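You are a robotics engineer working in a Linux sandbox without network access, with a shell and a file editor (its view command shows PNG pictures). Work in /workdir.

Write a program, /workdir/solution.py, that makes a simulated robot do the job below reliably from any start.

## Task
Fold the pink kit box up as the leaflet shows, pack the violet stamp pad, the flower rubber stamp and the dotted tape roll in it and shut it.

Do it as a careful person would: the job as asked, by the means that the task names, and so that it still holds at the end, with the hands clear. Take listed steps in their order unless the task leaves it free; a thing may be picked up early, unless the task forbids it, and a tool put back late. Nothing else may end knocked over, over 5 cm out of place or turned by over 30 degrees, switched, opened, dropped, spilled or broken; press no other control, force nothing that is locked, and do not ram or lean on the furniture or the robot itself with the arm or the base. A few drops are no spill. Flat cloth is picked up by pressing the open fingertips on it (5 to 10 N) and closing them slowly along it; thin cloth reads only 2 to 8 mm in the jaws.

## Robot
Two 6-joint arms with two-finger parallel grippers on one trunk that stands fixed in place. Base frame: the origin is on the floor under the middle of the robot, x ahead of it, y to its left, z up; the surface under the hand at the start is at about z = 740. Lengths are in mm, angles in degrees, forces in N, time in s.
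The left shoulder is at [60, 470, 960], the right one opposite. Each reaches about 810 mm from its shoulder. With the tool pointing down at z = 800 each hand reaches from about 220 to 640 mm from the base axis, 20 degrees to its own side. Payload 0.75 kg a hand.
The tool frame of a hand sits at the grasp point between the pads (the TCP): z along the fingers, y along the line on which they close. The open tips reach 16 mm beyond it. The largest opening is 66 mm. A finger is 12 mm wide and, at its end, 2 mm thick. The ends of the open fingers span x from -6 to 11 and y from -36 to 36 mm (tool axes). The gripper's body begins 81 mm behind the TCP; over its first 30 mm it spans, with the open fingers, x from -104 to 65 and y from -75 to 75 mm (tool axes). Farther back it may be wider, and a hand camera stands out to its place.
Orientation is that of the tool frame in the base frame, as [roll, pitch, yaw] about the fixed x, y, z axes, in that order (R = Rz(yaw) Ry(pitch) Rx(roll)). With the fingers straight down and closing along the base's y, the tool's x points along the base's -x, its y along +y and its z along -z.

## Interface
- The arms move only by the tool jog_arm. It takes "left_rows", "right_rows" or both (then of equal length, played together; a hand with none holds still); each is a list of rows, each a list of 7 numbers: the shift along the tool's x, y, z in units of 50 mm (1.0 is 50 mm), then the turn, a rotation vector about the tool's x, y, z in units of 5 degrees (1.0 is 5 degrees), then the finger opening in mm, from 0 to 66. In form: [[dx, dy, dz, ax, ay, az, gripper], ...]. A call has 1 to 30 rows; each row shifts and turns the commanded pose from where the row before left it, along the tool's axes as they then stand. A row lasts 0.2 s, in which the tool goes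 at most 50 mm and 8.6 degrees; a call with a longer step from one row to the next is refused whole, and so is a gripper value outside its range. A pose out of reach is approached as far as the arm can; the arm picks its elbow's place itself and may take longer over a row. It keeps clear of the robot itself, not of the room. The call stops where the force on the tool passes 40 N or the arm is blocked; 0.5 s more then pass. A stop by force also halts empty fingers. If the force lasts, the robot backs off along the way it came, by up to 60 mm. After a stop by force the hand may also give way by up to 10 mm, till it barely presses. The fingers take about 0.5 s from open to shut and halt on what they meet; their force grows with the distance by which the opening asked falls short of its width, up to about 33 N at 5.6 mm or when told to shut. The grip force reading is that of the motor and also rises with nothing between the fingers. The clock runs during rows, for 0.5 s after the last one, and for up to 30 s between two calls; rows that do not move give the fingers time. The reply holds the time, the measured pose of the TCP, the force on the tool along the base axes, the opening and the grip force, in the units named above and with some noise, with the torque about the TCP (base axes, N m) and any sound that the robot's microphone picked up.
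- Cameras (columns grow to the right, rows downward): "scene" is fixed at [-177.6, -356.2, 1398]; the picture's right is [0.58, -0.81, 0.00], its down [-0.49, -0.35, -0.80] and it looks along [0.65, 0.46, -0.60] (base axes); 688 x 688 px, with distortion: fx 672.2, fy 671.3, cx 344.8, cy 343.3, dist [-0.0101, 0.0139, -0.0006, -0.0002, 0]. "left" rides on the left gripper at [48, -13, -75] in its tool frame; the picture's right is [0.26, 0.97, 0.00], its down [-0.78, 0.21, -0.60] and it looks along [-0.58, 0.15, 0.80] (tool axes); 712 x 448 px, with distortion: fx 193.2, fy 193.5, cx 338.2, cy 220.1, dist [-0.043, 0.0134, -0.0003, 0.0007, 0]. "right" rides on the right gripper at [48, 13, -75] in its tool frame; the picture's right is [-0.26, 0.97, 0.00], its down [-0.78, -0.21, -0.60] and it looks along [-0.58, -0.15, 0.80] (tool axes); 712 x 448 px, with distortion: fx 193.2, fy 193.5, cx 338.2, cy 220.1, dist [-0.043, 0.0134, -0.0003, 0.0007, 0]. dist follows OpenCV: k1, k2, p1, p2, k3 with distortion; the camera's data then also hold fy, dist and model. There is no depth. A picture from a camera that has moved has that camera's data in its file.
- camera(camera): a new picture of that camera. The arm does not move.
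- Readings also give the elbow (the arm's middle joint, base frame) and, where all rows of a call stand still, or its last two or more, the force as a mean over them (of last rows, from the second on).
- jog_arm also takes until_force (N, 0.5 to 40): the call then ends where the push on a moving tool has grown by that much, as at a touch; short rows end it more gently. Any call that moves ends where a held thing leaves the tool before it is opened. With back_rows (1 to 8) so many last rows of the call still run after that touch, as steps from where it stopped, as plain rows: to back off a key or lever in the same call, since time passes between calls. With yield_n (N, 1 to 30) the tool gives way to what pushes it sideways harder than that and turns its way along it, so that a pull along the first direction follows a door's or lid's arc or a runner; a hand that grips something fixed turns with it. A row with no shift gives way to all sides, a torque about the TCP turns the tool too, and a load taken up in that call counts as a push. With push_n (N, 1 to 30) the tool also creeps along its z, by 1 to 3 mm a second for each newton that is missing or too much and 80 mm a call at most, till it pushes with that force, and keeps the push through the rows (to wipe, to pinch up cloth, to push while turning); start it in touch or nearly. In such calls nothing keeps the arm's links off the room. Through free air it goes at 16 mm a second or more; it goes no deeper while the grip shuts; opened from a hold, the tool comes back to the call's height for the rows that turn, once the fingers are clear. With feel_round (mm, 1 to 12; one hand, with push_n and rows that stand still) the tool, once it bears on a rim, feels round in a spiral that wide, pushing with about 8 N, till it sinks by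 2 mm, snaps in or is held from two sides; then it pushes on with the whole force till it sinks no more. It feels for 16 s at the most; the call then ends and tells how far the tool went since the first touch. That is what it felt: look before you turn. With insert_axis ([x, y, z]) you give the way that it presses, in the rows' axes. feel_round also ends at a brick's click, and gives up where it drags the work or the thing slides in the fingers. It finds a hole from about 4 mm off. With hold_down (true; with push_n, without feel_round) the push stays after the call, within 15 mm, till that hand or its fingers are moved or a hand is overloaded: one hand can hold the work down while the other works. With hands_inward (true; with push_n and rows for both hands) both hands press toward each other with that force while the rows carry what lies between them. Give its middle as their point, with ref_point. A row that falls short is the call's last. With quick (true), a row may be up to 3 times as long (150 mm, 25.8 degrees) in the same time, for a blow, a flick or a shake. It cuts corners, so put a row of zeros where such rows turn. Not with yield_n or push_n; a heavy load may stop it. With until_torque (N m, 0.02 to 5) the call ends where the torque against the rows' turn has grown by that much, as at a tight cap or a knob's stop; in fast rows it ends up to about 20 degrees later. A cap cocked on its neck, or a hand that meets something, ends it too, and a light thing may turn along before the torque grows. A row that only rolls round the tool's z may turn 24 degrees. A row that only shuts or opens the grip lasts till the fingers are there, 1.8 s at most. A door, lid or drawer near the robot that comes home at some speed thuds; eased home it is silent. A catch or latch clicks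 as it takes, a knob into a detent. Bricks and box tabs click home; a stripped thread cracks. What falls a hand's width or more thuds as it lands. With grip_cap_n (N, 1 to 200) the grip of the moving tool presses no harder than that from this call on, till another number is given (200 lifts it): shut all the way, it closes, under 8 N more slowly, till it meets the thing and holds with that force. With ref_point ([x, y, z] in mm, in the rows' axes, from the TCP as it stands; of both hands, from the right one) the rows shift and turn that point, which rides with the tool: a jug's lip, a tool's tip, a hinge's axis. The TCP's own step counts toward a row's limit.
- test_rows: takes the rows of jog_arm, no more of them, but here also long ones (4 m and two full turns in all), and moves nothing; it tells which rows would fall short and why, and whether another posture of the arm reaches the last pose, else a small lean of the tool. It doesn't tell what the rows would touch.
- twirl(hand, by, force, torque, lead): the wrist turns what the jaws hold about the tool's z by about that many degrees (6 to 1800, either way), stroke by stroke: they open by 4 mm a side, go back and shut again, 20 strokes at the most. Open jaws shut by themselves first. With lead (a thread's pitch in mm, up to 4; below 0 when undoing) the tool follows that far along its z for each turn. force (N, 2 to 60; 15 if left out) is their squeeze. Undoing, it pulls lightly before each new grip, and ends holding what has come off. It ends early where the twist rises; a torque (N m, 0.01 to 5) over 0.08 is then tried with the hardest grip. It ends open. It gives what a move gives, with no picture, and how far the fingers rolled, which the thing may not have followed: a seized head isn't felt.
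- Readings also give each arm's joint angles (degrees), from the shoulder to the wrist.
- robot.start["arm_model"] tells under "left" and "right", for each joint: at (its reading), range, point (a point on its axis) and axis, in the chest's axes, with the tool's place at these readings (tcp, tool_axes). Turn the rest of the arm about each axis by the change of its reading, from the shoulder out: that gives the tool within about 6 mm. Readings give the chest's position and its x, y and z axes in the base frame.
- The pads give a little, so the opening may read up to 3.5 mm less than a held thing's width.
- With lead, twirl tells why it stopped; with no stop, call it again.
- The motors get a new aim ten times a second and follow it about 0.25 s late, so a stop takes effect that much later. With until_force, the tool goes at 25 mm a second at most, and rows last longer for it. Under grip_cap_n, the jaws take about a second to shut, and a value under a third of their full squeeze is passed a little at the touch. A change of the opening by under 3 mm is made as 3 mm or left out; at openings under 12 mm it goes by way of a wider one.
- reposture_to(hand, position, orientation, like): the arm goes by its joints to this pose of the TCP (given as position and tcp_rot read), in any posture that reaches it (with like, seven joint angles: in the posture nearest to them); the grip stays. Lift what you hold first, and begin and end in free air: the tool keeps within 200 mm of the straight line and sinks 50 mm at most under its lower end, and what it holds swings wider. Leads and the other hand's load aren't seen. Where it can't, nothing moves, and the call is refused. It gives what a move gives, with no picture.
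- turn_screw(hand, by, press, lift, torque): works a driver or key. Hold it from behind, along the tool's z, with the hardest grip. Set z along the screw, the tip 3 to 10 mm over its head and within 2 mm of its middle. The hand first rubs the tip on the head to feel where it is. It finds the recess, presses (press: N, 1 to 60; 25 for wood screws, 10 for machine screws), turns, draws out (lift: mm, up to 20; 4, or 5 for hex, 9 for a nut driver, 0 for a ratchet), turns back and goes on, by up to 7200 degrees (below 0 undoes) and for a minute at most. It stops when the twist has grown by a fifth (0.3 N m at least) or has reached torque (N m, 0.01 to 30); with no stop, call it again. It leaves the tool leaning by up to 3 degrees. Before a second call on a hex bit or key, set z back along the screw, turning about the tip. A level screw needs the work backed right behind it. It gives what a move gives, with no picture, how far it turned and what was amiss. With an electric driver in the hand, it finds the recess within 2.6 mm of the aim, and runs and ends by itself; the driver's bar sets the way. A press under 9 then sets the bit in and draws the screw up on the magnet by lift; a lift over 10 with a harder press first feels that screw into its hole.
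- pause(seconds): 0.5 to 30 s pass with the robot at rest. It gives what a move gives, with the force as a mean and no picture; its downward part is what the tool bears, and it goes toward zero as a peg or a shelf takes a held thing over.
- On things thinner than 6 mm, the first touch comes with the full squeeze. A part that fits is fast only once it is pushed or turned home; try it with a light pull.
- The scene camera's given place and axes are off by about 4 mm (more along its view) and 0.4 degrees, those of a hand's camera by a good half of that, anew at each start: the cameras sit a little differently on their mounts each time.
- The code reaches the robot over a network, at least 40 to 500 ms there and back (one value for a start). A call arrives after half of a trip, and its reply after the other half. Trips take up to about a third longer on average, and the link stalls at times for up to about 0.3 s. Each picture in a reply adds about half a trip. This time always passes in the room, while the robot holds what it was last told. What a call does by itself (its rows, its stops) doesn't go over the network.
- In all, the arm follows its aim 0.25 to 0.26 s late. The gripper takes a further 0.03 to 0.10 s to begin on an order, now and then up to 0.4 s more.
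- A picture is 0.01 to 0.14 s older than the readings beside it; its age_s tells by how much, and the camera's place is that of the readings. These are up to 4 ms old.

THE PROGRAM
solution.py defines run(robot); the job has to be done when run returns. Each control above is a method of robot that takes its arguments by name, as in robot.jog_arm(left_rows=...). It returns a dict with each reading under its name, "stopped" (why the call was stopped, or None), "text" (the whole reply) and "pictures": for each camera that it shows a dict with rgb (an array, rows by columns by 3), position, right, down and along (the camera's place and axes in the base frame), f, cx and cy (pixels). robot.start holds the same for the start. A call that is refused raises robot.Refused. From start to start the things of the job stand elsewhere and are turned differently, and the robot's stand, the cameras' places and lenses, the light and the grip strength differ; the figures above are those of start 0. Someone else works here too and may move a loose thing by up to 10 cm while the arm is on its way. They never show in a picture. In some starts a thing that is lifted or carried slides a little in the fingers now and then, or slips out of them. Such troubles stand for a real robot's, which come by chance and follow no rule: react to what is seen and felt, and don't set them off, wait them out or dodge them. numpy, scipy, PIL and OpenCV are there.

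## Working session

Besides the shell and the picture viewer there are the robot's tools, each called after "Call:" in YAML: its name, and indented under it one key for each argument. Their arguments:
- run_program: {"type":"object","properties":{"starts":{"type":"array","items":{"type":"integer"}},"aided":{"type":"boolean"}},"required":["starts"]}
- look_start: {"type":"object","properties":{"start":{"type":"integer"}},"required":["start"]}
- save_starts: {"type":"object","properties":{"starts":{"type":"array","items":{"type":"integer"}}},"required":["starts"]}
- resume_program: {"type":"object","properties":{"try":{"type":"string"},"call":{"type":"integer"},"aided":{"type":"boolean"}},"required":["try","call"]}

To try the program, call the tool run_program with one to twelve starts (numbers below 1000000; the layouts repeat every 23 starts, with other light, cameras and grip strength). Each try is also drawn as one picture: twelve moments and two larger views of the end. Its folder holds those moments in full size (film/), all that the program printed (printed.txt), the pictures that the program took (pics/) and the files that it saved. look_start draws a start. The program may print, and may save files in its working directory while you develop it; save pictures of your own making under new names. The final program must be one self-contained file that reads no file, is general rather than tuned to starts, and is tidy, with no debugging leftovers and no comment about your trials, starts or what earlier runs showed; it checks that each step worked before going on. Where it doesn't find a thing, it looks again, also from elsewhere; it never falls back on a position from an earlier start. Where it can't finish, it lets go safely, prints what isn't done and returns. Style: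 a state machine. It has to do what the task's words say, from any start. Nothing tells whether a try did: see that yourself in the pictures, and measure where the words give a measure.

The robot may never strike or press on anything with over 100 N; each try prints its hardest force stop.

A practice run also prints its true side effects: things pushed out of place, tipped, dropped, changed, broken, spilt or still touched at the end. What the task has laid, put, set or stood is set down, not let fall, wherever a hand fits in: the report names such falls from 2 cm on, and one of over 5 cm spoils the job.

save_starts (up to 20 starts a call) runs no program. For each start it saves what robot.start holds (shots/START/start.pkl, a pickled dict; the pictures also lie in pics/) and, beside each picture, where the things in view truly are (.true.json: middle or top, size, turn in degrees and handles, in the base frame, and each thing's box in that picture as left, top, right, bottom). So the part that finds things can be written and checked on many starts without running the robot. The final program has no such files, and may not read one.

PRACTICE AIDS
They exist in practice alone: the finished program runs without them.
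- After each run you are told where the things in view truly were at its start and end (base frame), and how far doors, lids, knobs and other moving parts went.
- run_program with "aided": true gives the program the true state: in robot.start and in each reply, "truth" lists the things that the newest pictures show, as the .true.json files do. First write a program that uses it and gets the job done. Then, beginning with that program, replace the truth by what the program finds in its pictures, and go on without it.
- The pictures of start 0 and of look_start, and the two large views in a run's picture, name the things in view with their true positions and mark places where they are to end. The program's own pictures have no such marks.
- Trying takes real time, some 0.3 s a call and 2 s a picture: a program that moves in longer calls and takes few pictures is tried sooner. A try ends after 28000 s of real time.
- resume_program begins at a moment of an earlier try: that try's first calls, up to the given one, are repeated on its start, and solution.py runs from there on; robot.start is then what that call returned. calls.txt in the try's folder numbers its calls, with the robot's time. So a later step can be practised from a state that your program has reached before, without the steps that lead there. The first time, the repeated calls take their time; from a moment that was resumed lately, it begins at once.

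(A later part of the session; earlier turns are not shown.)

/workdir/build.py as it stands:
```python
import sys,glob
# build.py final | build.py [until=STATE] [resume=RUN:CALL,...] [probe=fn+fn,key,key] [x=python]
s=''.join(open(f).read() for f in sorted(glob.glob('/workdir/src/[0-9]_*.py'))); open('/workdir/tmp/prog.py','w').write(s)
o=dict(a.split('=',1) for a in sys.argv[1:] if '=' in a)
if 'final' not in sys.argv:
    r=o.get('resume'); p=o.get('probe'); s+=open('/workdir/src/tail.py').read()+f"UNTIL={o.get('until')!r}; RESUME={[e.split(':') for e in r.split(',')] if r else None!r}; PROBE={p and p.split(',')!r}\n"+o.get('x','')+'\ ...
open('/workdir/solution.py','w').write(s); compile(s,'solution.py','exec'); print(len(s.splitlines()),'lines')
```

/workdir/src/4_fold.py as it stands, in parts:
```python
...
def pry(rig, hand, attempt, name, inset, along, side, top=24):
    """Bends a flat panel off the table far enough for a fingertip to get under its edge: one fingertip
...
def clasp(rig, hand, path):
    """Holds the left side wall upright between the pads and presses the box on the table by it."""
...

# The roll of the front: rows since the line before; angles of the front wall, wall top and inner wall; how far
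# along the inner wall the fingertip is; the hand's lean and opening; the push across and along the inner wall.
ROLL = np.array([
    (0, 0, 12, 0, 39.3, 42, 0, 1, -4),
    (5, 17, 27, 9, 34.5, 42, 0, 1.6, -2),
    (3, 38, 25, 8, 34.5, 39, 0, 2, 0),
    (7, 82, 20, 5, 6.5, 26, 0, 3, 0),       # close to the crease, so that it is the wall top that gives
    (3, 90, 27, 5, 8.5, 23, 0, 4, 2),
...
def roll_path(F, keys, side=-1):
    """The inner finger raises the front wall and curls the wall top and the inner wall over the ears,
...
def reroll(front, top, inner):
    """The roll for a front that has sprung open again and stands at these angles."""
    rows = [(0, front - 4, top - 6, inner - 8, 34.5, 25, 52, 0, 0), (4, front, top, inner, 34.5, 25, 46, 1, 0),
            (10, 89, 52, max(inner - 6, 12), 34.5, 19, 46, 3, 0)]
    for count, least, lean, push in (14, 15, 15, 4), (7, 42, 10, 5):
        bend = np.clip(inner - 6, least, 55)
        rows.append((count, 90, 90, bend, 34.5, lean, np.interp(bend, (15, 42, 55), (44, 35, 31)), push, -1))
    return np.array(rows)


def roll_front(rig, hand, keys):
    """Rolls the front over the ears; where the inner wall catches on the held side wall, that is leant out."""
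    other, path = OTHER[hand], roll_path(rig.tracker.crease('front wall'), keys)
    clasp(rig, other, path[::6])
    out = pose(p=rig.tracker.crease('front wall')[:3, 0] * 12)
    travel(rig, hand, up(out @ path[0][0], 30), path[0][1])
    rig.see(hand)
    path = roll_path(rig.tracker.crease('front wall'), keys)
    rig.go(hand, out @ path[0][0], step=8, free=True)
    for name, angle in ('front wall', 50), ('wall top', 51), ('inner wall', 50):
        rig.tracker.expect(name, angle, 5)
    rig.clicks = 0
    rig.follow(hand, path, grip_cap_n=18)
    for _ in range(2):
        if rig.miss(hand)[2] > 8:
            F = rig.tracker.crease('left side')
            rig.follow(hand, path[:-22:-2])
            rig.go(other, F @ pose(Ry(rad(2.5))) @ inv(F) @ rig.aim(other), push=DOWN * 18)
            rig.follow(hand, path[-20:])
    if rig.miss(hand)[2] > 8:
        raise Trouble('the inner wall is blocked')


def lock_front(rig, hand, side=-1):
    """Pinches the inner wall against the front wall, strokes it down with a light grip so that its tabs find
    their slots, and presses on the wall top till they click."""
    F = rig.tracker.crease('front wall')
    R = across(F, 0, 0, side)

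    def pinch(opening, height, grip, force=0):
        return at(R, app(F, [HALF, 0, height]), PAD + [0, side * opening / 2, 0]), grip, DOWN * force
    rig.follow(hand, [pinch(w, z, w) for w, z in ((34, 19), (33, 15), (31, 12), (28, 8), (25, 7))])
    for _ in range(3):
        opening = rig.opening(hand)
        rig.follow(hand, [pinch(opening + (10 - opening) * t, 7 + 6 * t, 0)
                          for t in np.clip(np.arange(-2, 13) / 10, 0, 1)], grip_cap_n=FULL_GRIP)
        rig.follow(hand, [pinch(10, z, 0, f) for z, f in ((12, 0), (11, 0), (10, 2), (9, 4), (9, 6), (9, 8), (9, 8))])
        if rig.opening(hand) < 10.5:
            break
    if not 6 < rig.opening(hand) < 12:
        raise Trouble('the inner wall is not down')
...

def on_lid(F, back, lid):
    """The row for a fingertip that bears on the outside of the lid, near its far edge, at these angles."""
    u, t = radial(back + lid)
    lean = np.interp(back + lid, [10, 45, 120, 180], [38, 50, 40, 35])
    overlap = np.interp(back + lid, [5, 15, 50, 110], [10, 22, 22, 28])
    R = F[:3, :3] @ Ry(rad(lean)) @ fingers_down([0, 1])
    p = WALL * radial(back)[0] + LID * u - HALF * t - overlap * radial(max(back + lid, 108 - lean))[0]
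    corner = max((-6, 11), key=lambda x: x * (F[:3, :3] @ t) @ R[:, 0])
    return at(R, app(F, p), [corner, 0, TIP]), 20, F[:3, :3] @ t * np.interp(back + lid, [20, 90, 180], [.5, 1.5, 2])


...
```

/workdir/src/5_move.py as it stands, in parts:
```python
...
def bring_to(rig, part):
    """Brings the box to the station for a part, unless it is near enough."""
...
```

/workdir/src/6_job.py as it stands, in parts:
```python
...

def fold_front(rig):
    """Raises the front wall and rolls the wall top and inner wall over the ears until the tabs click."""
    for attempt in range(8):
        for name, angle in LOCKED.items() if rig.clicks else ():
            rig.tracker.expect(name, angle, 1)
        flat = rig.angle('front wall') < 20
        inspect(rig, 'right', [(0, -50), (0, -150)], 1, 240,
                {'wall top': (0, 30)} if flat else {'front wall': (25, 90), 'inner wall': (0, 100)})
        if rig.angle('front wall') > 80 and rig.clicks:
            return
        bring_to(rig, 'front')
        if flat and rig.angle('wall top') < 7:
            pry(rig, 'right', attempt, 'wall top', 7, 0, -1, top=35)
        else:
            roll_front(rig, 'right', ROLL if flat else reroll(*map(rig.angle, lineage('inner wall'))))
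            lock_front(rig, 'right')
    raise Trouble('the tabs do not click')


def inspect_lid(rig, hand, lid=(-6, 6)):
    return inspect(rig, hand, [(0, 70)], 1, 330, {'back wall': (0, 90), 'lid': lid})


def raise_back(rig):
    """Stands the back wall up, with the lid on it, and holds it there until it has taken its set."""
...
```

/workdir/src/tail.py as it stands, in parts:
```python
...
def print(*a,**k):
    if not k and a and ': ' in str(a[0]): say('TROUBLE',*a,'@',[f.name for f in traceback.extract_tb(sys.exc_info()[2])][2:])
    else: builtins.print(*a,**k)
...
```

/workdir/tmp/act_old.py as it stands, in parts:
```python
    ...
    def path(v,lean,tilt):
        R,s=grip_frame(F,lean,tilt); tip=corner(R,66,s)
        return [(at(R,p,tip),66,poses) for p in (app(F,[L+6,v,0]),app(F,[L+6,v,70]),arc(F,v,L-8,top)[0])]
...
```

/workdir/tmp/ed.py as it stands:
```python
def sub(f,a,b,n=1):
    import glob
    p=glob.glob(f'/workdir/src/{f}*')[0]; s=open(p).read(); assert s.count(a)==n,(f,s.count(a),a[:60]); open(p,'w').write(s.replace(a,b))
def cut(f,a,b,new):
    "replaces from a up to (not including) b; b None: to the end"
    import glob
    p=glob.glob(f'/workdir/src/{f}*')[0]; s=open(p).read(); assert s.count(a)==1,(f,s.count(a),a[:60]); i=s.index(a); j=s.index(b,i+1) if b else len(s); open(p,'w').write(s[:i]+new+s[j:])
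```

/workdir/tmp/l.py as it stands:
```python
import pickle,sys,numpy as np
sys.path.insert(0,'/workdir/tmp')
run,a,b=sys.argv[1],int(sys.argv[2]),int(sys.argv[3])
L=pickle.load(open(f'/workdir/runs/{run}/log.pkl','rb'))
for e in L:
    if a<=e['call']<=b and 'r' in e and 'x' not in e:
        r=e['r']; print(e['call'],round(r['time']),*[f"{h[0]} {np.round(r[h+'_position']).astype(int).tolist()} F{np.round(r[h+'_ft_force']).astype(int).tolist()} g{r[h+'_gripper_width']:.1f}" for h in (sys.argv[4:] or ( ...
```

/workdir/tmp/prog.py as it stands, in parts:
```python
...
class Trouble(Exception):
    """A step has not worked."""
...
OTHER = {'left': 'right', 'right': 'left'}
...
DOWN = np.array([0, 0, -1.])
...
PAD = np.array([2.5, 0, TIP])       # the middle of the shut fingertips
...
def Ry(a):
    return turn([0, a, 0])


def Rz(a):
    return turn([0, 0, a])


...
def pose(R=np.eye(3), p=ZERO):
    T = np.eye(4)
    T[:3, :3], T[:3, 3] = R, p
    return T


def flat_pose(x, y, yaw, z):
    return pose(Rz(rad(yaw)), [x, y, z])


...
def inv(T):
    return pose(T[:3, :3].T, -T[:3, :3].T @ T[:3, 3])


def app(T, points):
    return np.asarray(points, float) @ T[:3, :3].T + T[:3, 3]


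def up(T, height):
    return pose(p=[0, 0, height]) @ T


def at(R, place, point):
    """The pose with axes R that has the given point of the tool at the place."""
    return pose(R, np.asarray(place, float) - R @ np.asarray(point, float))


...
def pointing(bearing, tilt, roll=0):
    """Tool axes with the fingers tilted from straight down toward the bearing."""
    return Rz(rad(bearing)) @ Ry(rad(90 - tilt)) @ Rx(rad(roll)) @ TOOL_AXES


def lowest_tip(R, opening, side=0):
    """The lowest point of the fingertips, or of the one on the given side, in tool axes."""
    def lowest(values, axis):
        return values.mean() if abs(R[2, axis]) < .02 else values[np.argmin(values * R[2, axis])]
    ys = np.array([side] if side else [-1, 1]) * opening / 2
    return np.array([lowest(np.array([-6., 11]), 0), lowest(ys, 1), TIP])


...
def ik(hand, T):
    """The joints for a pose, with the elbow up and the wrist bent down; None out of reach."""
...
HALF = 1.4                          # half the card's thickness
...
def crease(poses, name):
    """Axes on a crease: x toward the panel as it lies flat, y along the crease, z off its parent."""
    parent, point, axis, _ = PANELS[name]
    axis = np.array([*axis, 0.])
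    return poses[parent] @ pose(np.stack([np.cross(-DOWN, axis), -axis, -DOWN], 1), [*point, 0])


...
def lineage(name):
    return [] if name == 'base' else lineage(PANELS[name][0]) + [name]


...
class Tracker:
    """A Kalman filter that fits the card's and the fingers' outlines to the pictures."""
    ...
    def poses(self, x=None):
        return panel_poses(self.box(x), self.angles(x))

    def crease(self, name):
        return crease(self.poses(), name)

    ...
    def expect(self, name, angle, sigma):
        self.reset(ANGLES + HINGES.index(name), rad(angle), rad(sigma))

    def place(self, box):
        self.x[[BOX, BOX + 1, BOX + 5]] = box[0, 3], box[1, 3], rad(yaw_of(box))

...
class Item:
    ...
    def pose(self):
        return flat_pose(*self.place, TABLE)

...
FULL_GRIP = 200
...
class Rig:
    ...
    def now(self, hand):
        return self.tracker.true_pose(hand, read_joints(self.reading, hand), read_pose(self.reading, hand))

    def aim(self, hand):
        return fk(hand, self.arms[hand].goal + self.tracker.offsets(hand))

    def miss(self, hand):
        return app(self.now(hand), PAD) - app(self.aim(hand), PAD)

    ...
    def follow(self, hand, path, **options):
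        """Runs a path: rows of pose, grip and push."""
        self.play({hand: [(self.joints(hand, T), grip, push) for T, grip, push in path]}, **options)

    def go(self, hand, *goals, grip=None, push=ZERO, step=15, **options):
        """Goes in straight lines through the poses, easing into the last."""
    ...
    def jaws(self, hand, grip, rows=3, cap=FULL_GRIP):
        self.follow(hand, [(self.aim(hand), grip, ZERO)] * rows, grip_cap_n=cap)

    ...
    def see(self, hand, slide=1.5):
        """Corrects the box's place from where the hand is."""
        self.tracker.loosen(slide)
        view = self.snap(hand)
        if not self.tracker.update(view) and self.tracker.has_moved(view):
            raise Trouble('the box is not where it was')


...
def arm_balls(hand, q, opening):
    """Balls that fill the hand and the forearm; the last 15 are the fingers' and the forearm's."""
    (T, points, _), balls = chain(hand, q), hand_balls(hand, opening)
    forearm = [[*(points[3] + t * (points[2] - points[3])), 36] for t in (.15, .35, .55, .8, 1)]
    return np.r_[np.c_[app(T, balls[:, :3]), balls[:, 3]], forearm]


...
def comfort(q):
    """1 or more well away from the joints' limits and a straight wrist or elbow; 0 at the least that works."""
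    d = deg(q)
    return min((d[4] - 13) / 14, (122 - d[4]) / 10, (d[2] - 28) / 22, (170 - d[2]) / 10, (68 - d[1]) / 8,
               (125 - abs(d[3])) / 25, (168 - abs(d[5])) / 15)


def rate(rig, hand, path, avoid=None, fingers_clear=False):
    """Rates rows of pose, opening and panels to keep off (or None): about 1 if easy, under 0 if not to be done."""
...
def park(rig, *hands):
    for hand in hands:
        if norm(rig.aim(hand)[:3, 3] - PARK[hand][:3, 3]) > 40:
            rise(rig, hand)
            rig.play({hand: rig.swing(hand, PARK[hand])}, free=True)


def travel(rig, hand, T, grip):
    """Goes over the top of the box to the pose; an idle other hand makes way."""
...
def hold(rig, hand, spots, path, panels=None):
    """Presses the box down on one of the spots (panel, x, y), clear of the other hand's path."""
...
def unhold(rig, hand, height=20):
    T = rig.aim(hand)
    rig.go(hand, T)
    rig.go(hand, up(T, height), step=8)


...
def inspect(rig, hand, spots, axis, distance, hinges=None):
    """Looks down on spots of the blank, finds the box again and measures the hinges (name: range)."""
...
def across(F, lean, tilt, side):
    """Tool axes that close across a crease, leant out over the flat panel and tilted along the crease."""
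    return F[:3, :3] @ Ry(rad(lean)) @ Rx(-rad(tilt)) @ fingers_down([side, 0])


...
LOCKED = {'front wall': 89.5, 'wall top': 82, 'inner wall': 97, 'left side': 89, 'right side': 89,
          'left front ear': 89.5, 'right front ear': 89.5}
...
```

```bash
cd /workdir; cut -c1-170 runs/056_start6/dev.txt | head -120
```

```text
377 resumed
377 == fold the front 0
381  insp [395, -55, -1]  wt -2/-0.0
399  pry
404  insp [395, -49, -1]  wt 12/6.9
409  Q roll_front fw=-0 iw=10 ls=80 wt=7 [391, -49] l:F[0, -2, 3]m[0, 0, -1]
411  Q roll_front fw=-0 iw=10 ls=92 wt=7 [390, -50] l:F[-7, 9, 4]m[-1, 0, 0]
413  Q roll_front fw=0 iw=10 ls=92 wt=7 [389, -49] l:F[1, -2, 17]m[-1, 1, -2]
418  Q roll_front fw=0 iw=10 ls=92 wt=7 [389, -49] r:F[2, -1, 4]m[-1, -1, -1]
422  Q roll_front fw=90 iw=64 ls=92 rs=87 wt=71 [392, -44] r:F[-5, -6, 6]m[3, 1, 0]
422 TROUBLE fold the front: forced @ ['fold_front', 'lock_front']
432 == fold the front 1125
436 fit right 0.61
436 fit right 0.69
436  insp [400, -48, -1]  fw 48/51.1 iw 23/33.7
441  Q roll_front fw=51 iw=34 ls=80 wt=39 [394, -48] l:F[0, 2, 3]m[0, 0, 0]
443  Q roll_front fw=51 iw=34 ls=89 wt=39 [393, -51] l:F[-5, 8, 4]m[0, -1, 0]
445  Q roll_front fw=51 iw=34 ls=89 wt=39 [393, -51] l:F[4, -9, 16]m[0, -1, -2]
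450  Q roll_front fw=51 iw=34 ls=88 rs=76 wt=39 [393, -50] r:F[2, 2, 4]m[1, 1, 1]
453  Q roll_front fw=91 iw=63 ls=89 rs=90 wt=44 [393, -50] r:F[-14, -15, 23]m[2, 4, 15]
455  Q roll_front fw=78 iw=43 ls=89 rs=80 wt=49 [393, -50] r:F[8, 7, -4]m[-1, -2, -3]
457  Q roll_front fw=77 iw=43 ls=86 rs=80 wt=49 [393, -49] l:F[7, -10, 6]m[0, 1, -2]
458 STOP stopped in row 16 (right hand): the force on the tool passed its limit
458 TROUBLE fold the front: a move was stopped @ ['fold_front', 'roll_front', 'follow', 'follow', 'play', 'play']
467 == fold the front 1197
471 fit right 0.56
471  insp [399, -47, -1]  fw 50/52.4 iw 56/33.8
476  Q roll_front fw=52 iw=34 ls=80 wt=39 [394, -48] l:F[1, -2, 3]m[-1, -1, 0]
478  Q roll_front fw=52 iw=34 ls=89 wt=39 [393, -49] l:F[-5, 7, 3]m[-1, -1, 0]
480  Q roll_front fw=52 iw=34 ls=88 wt=39 [393, -48] l:F[0, -1, 17]m[-1, 0, -1]
485  Q roll_front fw=52 iw=34 ls=88 rs=76 wt=39 [393, -48] r:F[2, 0, 3]m[2, -1, 0]
488  Q roll_front fw=92 iw=45 ls=89 rs=90 wt=55 [393, -48] r:F[-13, -16, 28]m[7, 5, 23]
490  Q roll_front fw=87 iw=48 ls=89 rs=88 wt=55 [393, -47] r:F[8, 7, 1]m[5, -3, 1]
492  Q roll_front fw=86 iw=48 ls=86 rs=88 wt=55 [393, -47] l:F[6, -9, 6]m[-1, 1, -1]
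494  Q roll_front fw=91 iw=73 ls=86 rs=92 wt=41 [393, -47] r:F[-9, -10, 19]m[6, 5, 16]
496  Q roll_front fw=84 iw=56 ls=86 rs=85 wt=56 [393, -47] r:F[7, 8, -4]m[-2, -2, -2]
498  Q roll_front fw=84 iw=56 ls=85 rs=85 wt=55 [393, -47] l:F[6, -9, 8]m[-1, 1, -1]
499 STOP stopped in row 14 (right hand): the held thing left the tool; the comm
501  Q roll_front fw=88 iw=86 ls=86 rs=86 wt=56 [393, -47] l:F[-1, 5, 22]m[0, 1, -1] r:F[-6, -7, 6]m[0, 1, 1]
502  Q roll_front fw=88 iw=86 ls=86 rs=86 wt=56 [393, -47] r:F[-6, -7, 6]m[0, 1, 1]
504  Q lock_front fw=89 iw=98 ls=87 rs=87 wt=57 [393, -47] r:F[3, 3, 1]m[2, 2, 7]
506  Q lock_front fw=90 iw=116 ls=88 rs=88 wt=63 [393, -45] r:F[9, 11, -5]m[3, 3, 3]
508  Q lock_front fw=90 iw=116 ls=88 rs=88 wt=63 [393, -46] r:F[3, 4, 14]m[3, 3, 3]
510  Q lock_front fw=90 iw=116 ls=88 rs=88 wt=64 [393, -46] r:F[4, 5, 24]m[3, 2, 3]
512  Q lock_front fw=90 iw=116 ls=88 rs=88 wt=64 [393, -46] r:F[3, 4, -3]m[-1, 0, 1]
514  Q lock_front fw=89 iw=105 ls=87 rs=87 wt=58 [393, -46] r:F[0, 2, -3]m[1, 3, 4]
516  Q lock_front fw=89 iw=108 ls=87 rs=87 wt=58 [393, -46] r:F[1, 2, 4]m[1, 4, 4]
518  Q lock_front fw=53 iw=68 ls=84 rs=79 wt=38 [393, -47] r:F[0, 0, -5]m[-3, 3, 0]
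520  Q lock_front fw=53 iw=68 ls=84 rs=79 wt=38 [393, -47] r:F[1, 2, 3]m[-2, 2, 1]
525  Q lock_front fw=53 iw=69 ls=84 rs=80 wt=38 [393, -47] r:F[-1, 0, -5]m[-2, 2, 0]
527  Q lock_front fw=52 iw=68 ls=84 rs=79 wt=38 [393, -47] r:F[-1, 0, -5]m[-2, 2, -1]
529  Q lock_front fw=52 iw=68 ls=84 rs=79 wt=38 [393, -47] r:F[-9, -7, 2]m[-1, 0, -2]
534  Q lock_front fw=52 iw=68 ls=84 rs=79 wt=38 [394, -47] r:F[2, 1, -5]m[0, 0, 2]
536  Q lock_front fw=52 iw=68 ls=84 rs=79 wt=38 [394, -47] r:F[0, 0, -6]m[1, 0, 0]
538  Q lock_front fw=52 iw=68 ls=84 rs=78 wt=38 [394, -47] r:F[4, 4, -4]m[3, -3, 1]
543  Q lock_front fw=52 iw=69 ls=84 rs=79 wt=38 [394, -47] r:F[0, -2, -5]m[0, -2, 0]
545  Q lock_front fw=52 iw=68 ls=84 rs=78 wt=38 [394, -47] r:F[0, -1, -6]m[0, 0, 1]
549  Q lock_front fw=52 iw=68 ls=83 wt=38 [395, -49] l:F[0, 1, -4]m[1, -1, -1]
551  Q lock_front fw=52 iw=68 ls=80 wt=38 [395, -49] l:F[-1, 2, 0]m[1, -1, 0]
553  Q lock_front fw=52 iw=68 ls=80 wt=38 [395, -49] l:F[0, 1, -6]m[-1, 0, 1]
559 fit right 0.53
559  insp [399, -50, -1]  fw 48/51.6 iw 55/67.9
564  Q roll_front fw=52 iw=68 ls=80 wt=38 [395, -49] l:F[0, -2, 4]m[-1, -2, 1]
566  Q roll_front fw=52 iw=68 ls=89 wt=38 [394, -50] l:F[-7, 9, 2]m[-1, -2, 0]
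568  Q roll_front fw=52 iw=68 ls=89 wt=38 [395, -50] l:F[-3, 2, 19]m[0, -1, -1]
573  Q roll_front fw=52 iw=68 ls=89 rs=78 wt=38 [395, -50] r:F[3, 0, 4]m[0, -1, 1]
576  Q roll_front fw=91 iw=76 ls=88 rs=92 wt=29 [395, -49] r:F[-15, -17, 26]m[4, 6, 20]
578  Q roll_front fw=78 iw=76 ls=89 rs=90 wt=39 [395, -49] r:F[8, 7, -2]m[3, -3, -2]
580  Q roll_front fw=78 iw=76 ls=86 rs=90 wt=40 [395, -49] l:F[7, -11, 7]m[0, -1, -1]
582  Q roll_front fw=87 iw=94 ls=87 rs=87 wt=49 [395, -48] r:F[-6, -6, 4]m[0, 0, -1]
584  Q lock_front fw=89 iw=105 ls=87 rs=87 wt=53 [394, -48] r:F[6, 8, 0]m[-1, 1, 2]
586  Q lock_front fw=90 iw=119 ls=88 rs=88 wt=60 [393, -47] r:F[8, 12, -6]m[-1, 2, -3]
588  Q lock_front fw=90 iw=119 ls=88 rs=88 wt=60 [393, -47] r:F[2, 4, 14]m[-2, 2, -1]
590  Q lock_front fw=90 iw=118 ls=88 rs=88 wt=61 [393, -47] r:F[5, 7, 14]m[-3, 2, -8]
592  Q lock_front fw=90 iw=118 ls=88 rs=88 wt=61 [393, -47] r:F[4, 4, 8]m[0, 0, 0]
594  Q lock_front fw=90 iw=111 ls=88 rs=88 wt=58 [393, -47] r:F[0, 0, 7]m[0, 0, 0]
596  Q lock_front fw=89 iw=109 ls=88 rs=88 wt=57 [393, -47] r:F[-2, 2, -7]m[-3, 4, -1]
598  Q lock_front fw=53 iw=69 ls=86 rs=80 wt=38 [393, -48] r:F[0, 0, -4]m[-2, 1, -2]
600  Q lock_front fw=53 iw=69 ls=86 rs=80 wt=38 [393, -48] r:F[-1, 0, 3]m[0, -1, -2]
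605  Q lock_front fw=53 iw=69 ls=86 rs=80 wt=38 [393, -48] r:F[-2, 0, -6]m[0, -1, 1]
607  Q lock_front fw=53 iw=69 ls=86 rs=80 wt=38 [393, -48] r:F[-2, 0, -5]m[0, -1, 0]
609  Q lock_front fw=53 iw=69 ls=86 rs=80 wt=38 [392, -48] r:F[-10, -8, 1]m[0, 1, 1]
614  Q lock_front fw=50 iw=72 ls=86 rs=81 wt=40 [392, -48] r:F[1, 1, -6]m[1, -1, -1]
616  Q lock_front fw=50 iw=70 ls=86 rs=79 wt=39 [392, -48] r:F[-1, 0, -5]m[1, -2, -2]
618  Q lock_front fw=50 iw=70 ls=86 rs=79 wt=39 [392, -48] r:F[8, 9, -3]m[1, -2, 0]
623  Q lock_front fw=47 iw=70 ls=86 rs=79 wt=39 [392, -48] r:F[1, 0, -4]m[0, 1, 1]
625  Q lock_front fw=47 iw=70 ls=86 rs=78 wt=39 [392, -47] r:F[0, 0, -6]m[1, 1, 0]
629  Q lock_front fw=47 iw=70 ls=85 wt=39 [395, -53] l:F[-2, 2, -3]m[-1, -3, 2]
631  Q lock_front fw=47 iw=70 ls=80 wt=39 [395, -53] l:F[0, 1, -2]m[1, -5, 5]
633  Q lock_front fw=47 iw=70 ls=80 wt=39 [395, -53] l:F[0, 1, -6]m[-1, -2, -1]
639 fit right 0.68
639 fit right 0.69
639  insp [400, -53, -2]  fw 43/47.1 iw 59/69.9
644  Q roll_front fw=47 iw=70 ls=80 wt=39 [395, -53] l:F[-2, 2, 3]m[-1, 1, -2]
646  Q roll_front fw=47 iw=70 ls=88 wt=39 [395, -57] l:F[-6, 8, 3]m[0, -2, 0]
648  Q roll_front fw=47 iw=70 ls=88 wt=39 [395, -56] l:F[4, -8, 16]m[0, -1, -2]
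653  Q roll_front fw=47 iw=70 ls=88 rs=78 wt=39 [395, -56] r:F[2, 2, 4]m[0, 0, 0]
656  Q roll_front fw=90 iw=82 ls=88 rs=92 wt=22 [396, -54] r:F[-14, -14, 25]m[5, 7, 21]
658  Q roll_front fw=81 iw=74 ls=88 rs=89 wt=36 [396, -54] r:F[7, 5, 0]m[3, -1, 2]
660  Q roll_front fw=80 iw=74 ls=86 rs=89 wt=36 [395, -54] l:F[6, -11, 6]m[0, 1, -2]
662  Q roll_front fw=88 iw=88 ls=85 rs=92 wt=22 [396, -53] r:F[-13, -14, 23]m[4, 8, 20]
664  Q roll_front fw=77 iw=77 ls=86 rs=90 wt=38 [396, -52] r:F[8, 6, -2]m[1, -1, 1]
666  Q roll_front fw=77 iw=77 ls=86 rs=90 wt=38 [395, -52] l:F[6, -8, 9]m[1, 2, -2]
668  Q roll_front fw=85 iw=99 ls=85 rs=92 wt=17 [396, -52] r:F[-11, -12, 20]m[2, 7, 17]
668 TROUBLE fold the front: the inner wall is blocked @ ['fold_front', 'roll_front']
678 == fold the front 1533
682 fit right 0.68
682  insp [399, -55, -1]  fw 52/52.6 iw 48/68.8
687  Q roll_front fw=53 iw=69 ls=80 wt=30 [396, -54] l:F[-2, 4, 4]m[-2, 2, -2]
689  Q roll_front fw=52 iw=69 ls=87 wt=30 [396, -58] l:F[-6, 8, 3]m[1, -3, 2]
691  Q roll_front fw=52 iw=69 ls=88 wt=30 [395, -56] l:F[0, -6, 17]m[0, -1, -2]
696  Q roll_front fw=52 iw=69 ls=88 rs=76 wt=30 [395, -56] r:F[2, 1, 5]m[0, 0, 1]
699  Q roll_front fw=91 iw=71 ls=88 rs=92 wt=32 [396, -55] r:F[-15, -15, 23]m[2, 5, 16]
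701  Q roll_front fw=76 iw=73 ls=88 rs=86 wt=37 [396, -55] r:F[5, 4, -4]m[0, -4, -2]
703  Q roll_front fw=76 iw=73 ls=86 rs=86 wt=37 [396, -55] l:F[5, -9, 7]m[1, 0, -2]
705  Q roll_front fw=89 iw=91 ls=86 rs=92 wt=22 [396, -54] r:F[-11, -11, 18]m[2, 4, 13]
707  Q roll_front fw=74 iw=76 ls=86 rs=86 wt=38 [396, -54] r:F[8, 8, -5]m[-1, -4, -4]
709  Q roll_front fw=74 iw=76 ls=86 rs=86 wt=38 [396, -54] l:F[6, -10, 6]m[2, 1, -2]
710 STOP stopped in row 17 (right hand): the held thing left the tool; the comm
712  Q roll_front fw=88 iw=96 ls=85 rs=85 wt=40 [396, -53] l:F[1, -1, 14]m[1, 2, -3] r:F[-7, -6, 4]m[0, 1, 1]
```

```bash
cd /workdir; cat > tmp/f1.py <<'E'
import sys,pickle; sys.path.insert(0,'/workdir/tmp')
from prog import *
class R: pass
rig=R(); rig.tracker=Tracker(); rig.table=None
rig.joints=lambda h,T: ik(h,T)
for bx,by in ((390,-60),(378,-95),(404,-45)):
  rig.tracker.place(flat_pose(bx,by,-2,741.4))
  for n,a in {**LOCKED,'left back ear':88,'right back ear':88}.items(): rig.tracker.expect(n,a,1)
  F=rig.tracker.crease('front wall'); poses=rig.tracker.poses()
  print('y axis',F[:3,1].round(1))
  for along,tl in ((0,0),(30,0),(55,0),(30,15),(55,15)):
    way=np.sign(F[0,1])
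    T=at(across(F,0,-tl*way,-1),app(F,[HALF,along*way,9]),PAD+[0,-5,0])
    q=ik('right',T); avoid=arm_balls('right',q,12); best=[]
    for x,toward,tilt,roll in product((-50,-70),range(-150,31,15),(10,20,30,40,50),(0,90,180,270)):
        Rr=pointing(toward,tilt)@Rz(rad(roll)); P=at(Rr,app(poses['wall top'],[x,-124,-HALF]),lowest_tip(Rr,0))
        best.append((round(rate(rig,'left',[(P,0,poses),(up(P,30),0,None)],avoid),2),x,toward,tilt,roll))
    print(bx,by,along,tl,round(comfort(q),1),T[:3,2].round(2),sorted(best)[-2:])
E
python3 tmp/f1.py
```

```text
y axis [ 1. -0.  0.]
390 -60 0 0 2.7 [ 0.  0. -1.] [(np.float64(0.34), -70, -15, 50, 0), (np.float64(0.39), -70, -30, 50, 90)]
390 -60 30 0 2.4 [ 0.  0. -1.] [(1.06, -70, -30, 30, 270), (np.float64(1.06), -70, -30, 40, 0)]
390 -60 55 0 2.1 [ 0.  0. -1.] [(np.float64(1.06), -50, -30, 40, 90), (1.06, -50, -30, 50, 0)]
390 -60 30 15 2.0 [ 0.26 -0.01 -0.97] [(np.float64(0.52), -70, -15, 40, 90), (np.float64(0.53), -70, -45, 50, 90)]
390 -60 55 15 2.1 [ 0.26 -0.01 -0.97] [(np.float64(1.05), -70, -30, 50, 0), (np.float64(1.05), -70, -15, 50, 0)]
y axis [ 1. -0.  0.]
378 -95 0 0 2.4 [ 0.  0. -1.] [(np.float64(0.16), -70, -30, 40, 90), (np.float64(0.18), -70, -45, 50, 90)]
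378 -95 30 0 2.7 [ 0.  0. -1.] [(np.float64(1.05), -70, -45, 40, 90), (np.float64(1.05), -70, -45, 40, 270)]
378 -95 55 0 2.6 [ 0.  0. -1.] [(np.float64(1.06), -50, -45, 40, 90), (np.float64(1.06), -50, -45, 40, 270)]
378 -95 30 15 1.6 [ 0.26 -0.01 -0.97] [(np.float64(0.4), -70, -30, 50, 0), (np.float64(0.53), -70, -45, 50, 90)]
378 -95 55 15 1.7 [ 0.26 -0.01 -0.97] [(np.float64(1.05), -70, -45, 40, 90), (np.float64(1.05), -70, -45, 40, 270)]
y axis [ 1. -0.  0.]
404 -45 0 0 2.4 [ 0.  0. -1.] [(np.float64(0.4), -70, -30, 50, 90), (np.float64(0.57), -70, -15, 50, 90)]
404 -45 30 0 2.1 [ 0.  0. -1.] [(1.06, -70, -15, 40, 0), (np.float64(1.06), -70, -15, 50, 0)]
404 -45 55 0 1.8 [ 0.  0. -1.] [(1.06, -50, -15, 40, 90), (1.06, -50, -15, 50, 0)]
404 -45 30 15 2.2 [ 0.26 -0.01 -0.97] [(np.float64(0.74), -70, -30, 50, 90), (np.float64(0.9), -70, -15, 50, 90)]
404 -45 55 15 2.3 [ 0.26 -0.01 -0.97] [(np.float64(1.06), -70, -30, 50, 0), (np.float64(1.06), -70, -15, 50, 0)]
```

```bash
cd /workdir; cat > tmp/e.py <<'E'
from ed import *
cut('4','def roll_front(rig, hand, keys):','def on_lid','''def roll_front(rig, hand, keys):
    """Rolls the front over the ears. Where the inner wall catches on a side wall, it is eased off so that the
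    free side wall springs back, the held one is leant out, and it is brought down again."""
    other, path = OTHER[hand], roll_path(rig.tracker.crease('front wall'), keys)
    clasp(rig, other, path[::6])
    out = pose(p=rig.tracker.crease('front wall')[:3, 0] * 12)
    travel(rig, hand, up(out @ path[0][0], 30), path[0][1])
    rig.see(hand)
    F, path = rig.tracker.crease('left side'), roll_path(rig.tracker.crease('front wall'), keys)
    rig.go(hand, out @ path[0][0], step=8, free=True)
    for name, angle in ('front wall', 50), ('wall top', 43), ('inner wall', 50):
        rig.tracker.expect(name, angle, 5)
    rig.clicks, eased = 0, len(path) - 30
    row = len(path) - 7 if keys is ROLL else eased
    rig.follow(hand, path[:row], grip_cap_n=18)
    for attempt in range(5):
        while rig.miss(hand)[2] < 9 and row < len(path):
            rig.follow(hand, path[row:row + 7])
            row += 7
        if rig.miss(hand)[2] < 9:
            return
        rig.follow(hand, path[row - 2:eased:-2])
        if not attempt:
            rig.go(other, F @ pose(Ry(rad(2))) @ inv(F) @ rig.aim(other), push=DOWN * 18)
        row = eased + 2
    raise Trouble('the inner wall is blocked')


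def lock_front(rig, hand, side=-1):
    """Pinches the inner wall against the front wall and strokes it down with a light grip so that its tabs click
    into their slots. If they don't, the other hand presses on the wall top while the pinch is eased."""
    other, F = OTHER[hand], rig.tracker.crease('front wall')
    R = across(F, 0, 0, side)

    def pinch(opening, height, grip, force=0, along=0):
        return at(R, app(F, [HALF, along, height]), PAD + [0, side * opening / 2, 0]), grip, DOWN * force
    rig.follow(hand, [pinch(w, z, w) for w, z in ((34, 19), (33, 15), (31, 12), (28, 8), (25, 7))])
    for _ in range(3):
        opening = rig.opening(hand)
        rig.follow(hand, [pinch(opening + (10 - opening) * t, 7 + 6 * t, 0)
                          for t in np.clip(np.arange(-2, 13) / 10, 0, 1)], grip_cap_n=FULL_GRIP)
        rig.follow(hand, [pinch(10, z, 0, f) for z, f in ((12, 0), (11, 0), (10, 2), (9, 4), (9, 6), (9, 8), (9, 8))])
        if rig.opening(hand) < 10.5:
            break
    if not 6 < rig.opening(hand) < 12:
        raise Trouble('the inner wall is not down')
    rig.follow(hand, [pinch(10, 9, 0, f) for f in (8, 8, 11, 14, 17, 20, 22, 22, 22)], grip_cap_n=10)
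    rig.go(hand, rig.now(hand))
    unclasp(rig, other)
    if rig.clicks < 2:
        for name, angle in LOCKED.items():
            rig.tracker.expect(name, angle, 1)
        rig.go(hand, rig.aim(hand), push=DOWN * 5)
        hold(rig, other, [('wall top', -70, -124)], [(rig.aim(hand), 16)])
        for opening in 14, 18:
            if rig.clicks < 2:
                rig.follow(hand, [pinch(opening - 2, 12, opening)] * 4, grip_cap_n=FULL_GRIP)
                rig.follow(hand, [pinch(10, 12, 0)] * 7, grip_cap_n=10)
        unhold(rig, other)
    rig.follow(hand, [pinch(14, 9, 26)] * 3, grip_cap_n=FULL_GRIP)
    rig.go(hand, up(rig.aim(hand), 58))
    park(rig, other, hand)


''')
sub('4','''

# The roll of the front''','''

def unclasp(rig, hand):
    rig.go(hand, rig.aim(hand))
    rig.jaws(hand, 30, rows=2)
    rig.go(hand, up(rig.aim(hand), 55))


# The roll of the front''')
sub('4','force=0, along=0):','force=0):')
sub('4','[HALF, along, height]), PAD + [0, side * opening / 2, 0]), grip, DOWN','[HALF, 0, height]), PAD + [0, side * opening / 2, 0]), grip, DOWN')
sub('4','''(4, front, top, inner, 34.5, 25, 46, 1, 0),
            (10, 89, 52, max(inner - 6, 12), 34.5, 19, 46, 3, 0)]''','''(4, front, top, inner, 34.5, 25, 46, 1, 0),
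            (5, 70, 44, max(inner - 6, 10), 34.5, 22, 46, 2, 0), (7, 89, 55, max(inner - 6, 12), 34.5, 19, 46, 3, 0)]''')
sub('4','(14, 15, 15, 4), (7','(16, 15, 15, 4), (7')
cut('6','def fold_front(rig):','def inspect_lid','''def fold_front(rig):
    """Raises the front wall and rolls the wall top and inner wall over the ears until the tabs click."""
    seen = [(0, -50), (0, -150)], 1, 240
    for attempt in range(8):
        for name, angle in LOCKED.items() if rig.clicks else ():
            rig.tracker.expect(name, angle, 1)
        if rig.angle('front wall') > 20:
            inspect(rig, 'right', *seen, {'front wall': (0, 90), 'inner wall': (0, 100)})
        if rig.angle('front wall') > 80 and rig.clicks:
            return
        flat = rig.angle('front wall') <= 20
        if flat:
            rig.tracker.expect('inner wall', 0, .01)
            inspect(rig, 'right', *seen, {'wall top': (0, 30)})
        bring_to(rig, 'front')
        if flat and rig.angle('wall top') < 7:
            pry(rig, 'right', attempt, 'wall top', 7, 0, -1, top=35)
        else:
            roll_front(rig, 'right', ROLL if flat else reroll(*map(rig.angle, lineage('inner wall'))))
            lock_front(rig, 'right')
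    raise Trouble('the tabs do not click')


''')
E
cd tmp && python3 e.py && cd .. && cat > tmp/x1.py <<'E'
CLASP_LEAN=-5
PLAYP=[('roll_front+lock_front','front wall,wall top,inner,side')]
_lock=lock_front
def lock_front(rig,hand):
    global CLASP_LEAN
    if CLASP_LEAN<0:
        CLASP_LEAN=1.3; raise Trouble('forced')
    _lock(rig,hand)
TRIES=3
E
python3 build.py "until=fold the left wing" resume=053_start6:377 "x=exec(open('/workdir/tmp/x1.py').read())"
```

```text
2068 lines
```

Call:
resume_program:
  try: "053_start6"
  call: 377
  aided: true

```text
start 6: the program ran to its end; ended at 1440 s after 246 calls; force stops 1, the hardest at 43 N; side effects: none; picture: runs/057_start6/film.png
truly, at the start (base frame, mm): pink kit box middle [419.0, 54.0, 741.0], turned 22.0 degrees; violet stamp pad middle [342.0, -351.0, 748.0], turned -14.0 degrees; pink kit box inside top [418.0, 55.0, 743.0], turned 22.0 degrees; flower rubber stamp middle [475.0, -371.0, 749.0], turned 63.0 degrees; dotted tape roll middle [421.0, -194.0, 749.0], turned 96.0 degrees; pink kit box left side middle [311.0, 11.0, 741.0], turned to 0.0 degrees (shut 90.0, open 0.0); pink kit box left back ear middle [275.0, 100.0, 741.0], turned to 0.0 degrees (shut 90.0, open 0.0); pink kit box back wall middle [383.0, 143.0, 741.0], turned to -0.0 degrees (shut 90.0, open 0.0); pink kit box left front ear middle [347.0, -80.0, 741.0], turned to -0.0 degrees (shut 90.0, open 0.0); pink kit box front wall middle [455.0, -35.0, 741.0], turned to -0.0 degrees (shut 90.0, open 0.0); pink kit box wall top middle [465.0, -61.0, 741.0], turned to -0.0 degrees (shut 90.0, open 0.0); pink kit box inner wall middle [475.0, -87.0, 741.0], turned to -0.0 degrees (shut 90.0, open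 0.0); pink kit box left lid wing middle [250.0, 191.0, 741.0], turned to 0.0 degrees (shut 90.0, open 0.0); pink kit box right side middle [527.0, 97.0, 741.0], turned to 0.0 degrees (shut 90.0, open 0.0); pink kit box lid middle [349.0, 228.0, 741.0], turned to -0.0 degrees (shut 90.0, open 0.0); pink kit box right back ear middle [491.0, 186.0, 741.0], turned to 0.0 degrees (shut 90.0, open 0.0)
truly, at the end (base frame, mm): pink kit box middle [388.0, -71.0, 742.0], turned -1.0 degrees; violet stamp pad middle [538.0, -297.0, 748.0], turned -136.0 degrees; pink kit box inside top [388.0, -69.0, 743.0], turned -1.0 degrees; flower rubber stamp middle [475.0, -371.0, 749.0], turned 63.0 degrees; dotted tape roll middle [577.0, -377.0, 749.0], turned 95.0 degrees; red swatch pad middle [295.0, 530.0, 752.0], turned -90.0 degrees; spine bar middle [351.0, 530.0, 751.0], turned -90.0 degrees; purple swatch pad middle [419.0, 530.0, 752.0], turned -90.0 degrees; slatted paper rest middle [410.0, 530.0, 744.0], turned -90.0 degrees; pink kit box lid flap middle [392.0, 203.0, 742.0], turned to 0.0 degrees (shut 90.0, open 0.0); pink kit box wall top middle [387.0, -140.0, 791.0], turned to 89.1 degrees (shut 90.0, open 0.0); pink kit box left front ear middle [325.0, -139.0, 766.0], turned to 89.6 degrees (shut 90.0, open 0.0); orange swatch pad middle [497.0, 530.0, 752.0], turned -90.0 degrees; pink kit box front wall middle [387.0, -143.0, 766.0], turned to 89.4 degrees (shut 90.0, open 0.0); pink kit box inner wall middle [387.0, -136.0, 766.0], turned to 90.0 degrees (shut 90.0, open 0.0); pink kit box left lid wing middle [286.0, 121.0, 742.0], turned to 0.1 degrees (shut 90.0, open 0.0)
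truly, parts that move: pink kit box left side turns from 90 (shut) to 0 (open) degrees: 0 at the start, 0 to 92 on the way, 89.2 at the end; pink kit box left back ear turns from 90 (shut) to 0 (open) degrees: 0 at the start, 0 to 87.7 on the way, 87.4 at the end; pink kit box back wall turns from 90 (shut) to 0 (open) degrees: -0 at the start, -0.2 to 0.4 on the way, -0.1 at the end; pink kit box left front ear turns from 90 (shut) to 0 (open) degrees: -0 at the start, -0 to 111.7 on the way, 89.6 at the end; pink kit box front wall turns from 90 (shut) to 0 (open) degrees: -0 at the start, -0.1 to 91.3 on the way, 89.4 at the end; pink kit box wall top turns from 90 (shut) to 0 (open) degrees: -0 at the start, -0 to 89.2 on the way, 89.1 at the end; pink kit box inner wall turns from 90 (shut) to 0 (open) degrees: -0 at the start, -0 to 108.7 on the way, 90 at the end; pink kit box left lid wing turns from 90 (shut) to 0 (open) degrees: 0 at the start, 0 to 0.1 on the way, 0.1 at the end
Not done: fold the front, fold the left wing, fold the right wing, fold the flap, raise the back wall, pack the items, shut the lid
```

```bash
cd /workdir; cat > tmp/q.sh <<'E'
#!/bin/bash
# compact Q lines
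sed -E 's/ Q (roll_front|lock_front)//; s/\[[0-9]+, -?[0-9]+\] //; s/, /,/g; s/ +/ /g' /workdir/runs/$1/dev.txt | grep -v "fit " | cut -c1-${W:-110} | sed -n "${2:-1},${3:-200}p"
E
chmod +x tmp/q.sh; tmp/q.sh 057_start6 | grep -v " l:F" | head -70
```

```text
377 resumed
377 == fold the front 0
381 insp [395,-55,-1] wt -1/-0.0
398 pry
403 insp [397,-46,0] wt 12/10.2
417 fw=0 iw=6 ls=92 wt=10 r:F[-5,-3,5]m[2,-1,-1]
420 fw=90 iw=37 ls=92 rs=89 wt=70 r:F[-4,-5,9]m[2,-2,2]
422 fw=90 iw=63 ls=92 rs=87 wt=72 r:F[-6,-5,7]m[2,2,1]
422 TROUBLE fold the front: forced @ ['fold_front','lock_front']
431 == fold the front 1121
435 insp [400,-47,0] fw 50/50.9 iw 27/31.7
449 fw=51 iw=32 ls=88 rs=76 wt=40 r:F[1,2,4]m[0,-1,-1]
451 fw=64 iw=32 ls=88 rs=74 wt=42 r:F[-8,-6,2]m[-1,-1,-1]
453 fw=84 iw=36 ls=88 rs=75 wt=46 r:F[-8,-7,4]m[0,-1,1]
455 fw=90 iw=40 ls=88 rs=79 wt=46 r:F[-6,-5,8]m[0,2,4]
457 fw=91 iw=44 ls=88 rs=88 wt=54 r:F[-9,-8,12]m[0,2,5]
459 fw=91 iw=63 ls=89 rs=92 wt=46 r:F[-11,-11,18]m[0,3,10]
461 fw=65 iw=40 ls=89 rs=77 wt=48 r:F[8,7,-3]m[-2,1,-1]
465 fw=80 iw=40 ls=87 rs=77 wt=49 r:F[-9,-8,6]m[1,-1,1]
467 fw=90 iw=36 ls=86 rs=78 wt=42 r:F[-12,-11,21]m[1,3,11]
469 fw=67 iw=40 ls=86 rs=77 wt=47 r:F[8,7,-2]m[-2,0,-3]
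471 fw=80 iw=40 ls=86 rs=77 wt=49 r:F[-10,-9,10]m[-1,0,2]
473 fw=91 iw=37 ls=86 rs=78 wt=42 r:F[-14,-11,21]m[0,3,11]
475 fw=67 iw=39 ls=86 rs=77 wt=47 r:F[9,8,-3]m[-1,1,-3]
477 fw=80 iw=40 ls=86 rs=77 wt=49 r:F[-8,-9,7]m[0,-1,1]
479 fw=91 iw=36 ls=86 rs=78 wt=42 r:F[-12,-11,19]m[0,3,11]
481 fw=67 iw=40 ls=86 rs=77 wt=47 r:F[8,7,-2]m[-2,1,-3]
483 fw=80 iw=40 ls=86 rs=77 wt=49 r:F[-9,-9,9]m[0,0,2]
485 fw=91 iw=36 ls=86 rs=78 wt=42 r:F[-12,-9,20]m[0,5,12]
487 fw=66 iw=40 ls=86 rs=77 wt=47 r:F[9,6,-3]m[-3,1,-2]
487 TROUBLE fold the front: the inner wall is blocked @ ['fold_front','roll_front']
496 == fold the front 1226
500 insp [402,-47,0] fw 50/52.1 iw 34/33.6
514 fw=52 iw=34 ls=89 rs=76 wt=40 r:F[0,3,4]m[1,0,0]
516 fw=66 iw=34 ls=89 rs=74 wt=42 r:F[-8,-7,2]m[0,-1,-1]
518 fw=89 iw=38 ls=89 rs=77 wt=45 r:F[-8,-7,5]m[1,0,0]
520 fw=91 iw=44 ls=88 rs=84 wt=50 r:F[-8,-7,10]m[1,1,3]
522 fw=90 iw=55 ls=88 rs=86 wt=65 r:F[-7,-7,5]m[0,-2,-2]
524 fw=87 iw=60 ls=88 rs=87 wt=71 r:F[-7,-6,5]m[0,-1,-1]
526 fw=87 iw=63 ls=88 rs=87 wt=73 r:F[-8,-6,6]m[1,-1,-1]
528 fw=88 iw=73 ls=89 rs=89 wt=87 r:F[7,9,-2]m[1,0,1]
530 fw=90 iw=109 ls=89 rs=88 wt=72 r:F[10,13,-8]m[2,1,-4]
532 fw=90 iw=109 ls=89 rs=88 wt=72 r:F[-3,-2,12]m[2,0,-1]
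534 fw=90 iw=106 ls=89 rs=88 wt=74 r:F[3,4,14]m[1,0,-9]
536 fw=90 iw=106 ls=89 rs=88 wt=74 r:F[-10,-11,6]m[0,0,0]
544 fw=90 iw=106 ls=88 rs=88 wt=74 r:F[1,2,10]m[3,1,0]
544 tight hold the box down [0,-30,40,180] 0.13
553 fw=90 iw=105 ls=88 rs=88 wt=74 r:F[1,1,-6]m[3,-2,0]
555 fw=90 iw=106 ls=88 rs=88 wt=75 r:F[9,8,0]m[3,0,0]
557 fw=90 iw=105 ls=88 rs=88 wt=74 r:F[-7,-9,3]m[3,-2,-2]
559 fw=90 iw=106 ls=88 rs=88 wt=75 r:F[5,6,0]m[1,-1,-3]
565 fw=90 iw=105 ls=88 rs=88 wt=74 r:F[-7,-9,2]m[3,-2,-1]
567 fw=90 iw=105 ls=88 rs=88 wt=74 r:F[0,-1,-6]m[1,-2,-2]
575 insp [409,-51,-1] fw 88/89.7 iw 97/104.9
601 insp [390,-71,0] (388.0,-70.0,-1.0)
614 STOP stopped in row 5 (right hand): the force on the tool passed its limit 
614 heard: click,click
614 TROUBLE fold the front: a move was stopped @ ['fold_front','roll_front','go','follow','follow','play','pla
```

```bash
cd /workdir; awk '$1>=534 && $1<=575' runs/057_start6/dev.txt | cut -c1-150; python3 tmp/l.py 057_start6 542 564 left; ls runs/057_start6/pics | tail -40 | head -12
```

```text
534  Q lock_front fw=90 iw=106 ls=89 rs=88 wt=74 [399, -49] r:F[3, 4, 14]m[1, 0, -9]
536  Q lock_front fw=90 iw=106 ls=89 rs=88 wt=74 [399, -49] r:F[-10, -11, 6]m[0, 0, 0]
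538  Q lock_front fw=90 iw=106 ls=88 rs=88 wt=74 [401, -49] l:F[2, -5, -6]m[2, -3, 0]
540  Q lock_front fw=90 iw=106 ls=88 rs=88 wt=74 [402, -48] l:F[-1, 1, 0]m[3, -2, 0]
542  Q lock_front fw=90 iw=106 ls=88 rs=88 wt=74 [402, -48] l:F[1, -1, -6]m[1, -1, 1]
544  Q lock_front fw=90 iw=106 ls=88 rs=88 wt=74 [402, -48] r:F[1, 2, 10]m[3, 1, 0]
544  tight hold the box down [0, -30, 40, 180] 0.13
553  Q lock_front fw=90 iw=105 ls=88 rs=88 wt=74 [405, -52] r:F[1, 1, -6]m[3, -2, 0]
555  Q lock_front fw=90 iw=106 ls=88 rs=88 wt=75 [405, -49] r:F[9, 8, 0]m[3, 0, 0]
557  Q lock_front fw=90 iw=105 ls=88 rs=88 wt=74 [405, -50] r:F[-7, -9, 3]m[3, -2, -2]
559  Q lock_front fw=90 iw=106 ls=88 rs=88 wt=75 [405, -51] r:F[5, 6, 0]m[1, -1, -3]
561  Q lock_front fw=90 iw=106 ls=88 rs=88 wt=75 [405, -51] l:F[4, -6, -5]m[0, 0, -3]
563  Q lock_front fw=90 iw=106 ls=89 rs=88 wt=75 [405, -51] l:F[1, 0, -6]m[-3, 1, -9]
565  Q lock_front fw=90 iw=105 ls=88 rs=88 wt=74 [405, -52] r:F[-7, -9, 2]m[3, -2, -1]
567  Q lock_front fw=90 iw=105 ls=88 rs=88 wt=74 [405, -52] r:F[0, -1, -6]m[1, -2, -2]
575 fit right 0.68
575  insp [409, -51, -1]  fw 88/89.7 iw 97/104.9
543 1296 l [310, -17, 820] F[1, -2, -6] g29.7
545 1298 l [310, -16, 846] F[0, 0, -5] g29.7
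546 1305 l [331, -84, 840] F[-3, 10, 3] g11.7
547 1308 l [328, -108, 841] F[-3, 6, 0] g12.0
548 1309 l [328, -113, 820] F[1, -2, 3] g11.7
549 1310 l [327, -113, 816] F[1, -1, 3] g11.7
550 1311 l [327, -112, 816] F[1, -1, 3] g11.7
551 1312 l [327, -112, 815] F[1, -2, 2] g11.7
552 1314 l [327, -112, 815] F[1, -2, 2] g11.7
554 1316 l [326, -112, 814] F[2, -1, 3] g11.7
556 1319 l [326, -112, 813] F[0, 0, 3] g11.7
558 1321 l [326, -112, 813] F[0, 0, 3] g11.7
560 1323 l [326, -111, 812] F[4, -6, -5] g11.7
562 1325 l [323, -110, 827] F[1, 0, -6] g11.7
564 1327 l [323, -110, 828] F[1, -1, -5] g11.7
593_scene.json
593_scene.png
595_scene.json
595_scene.png
604_scene.json
604_scene.png
606_scene.json
606_scene.png
608_scene.json
608_scene.png
610_scene.json
610_scene.png
```

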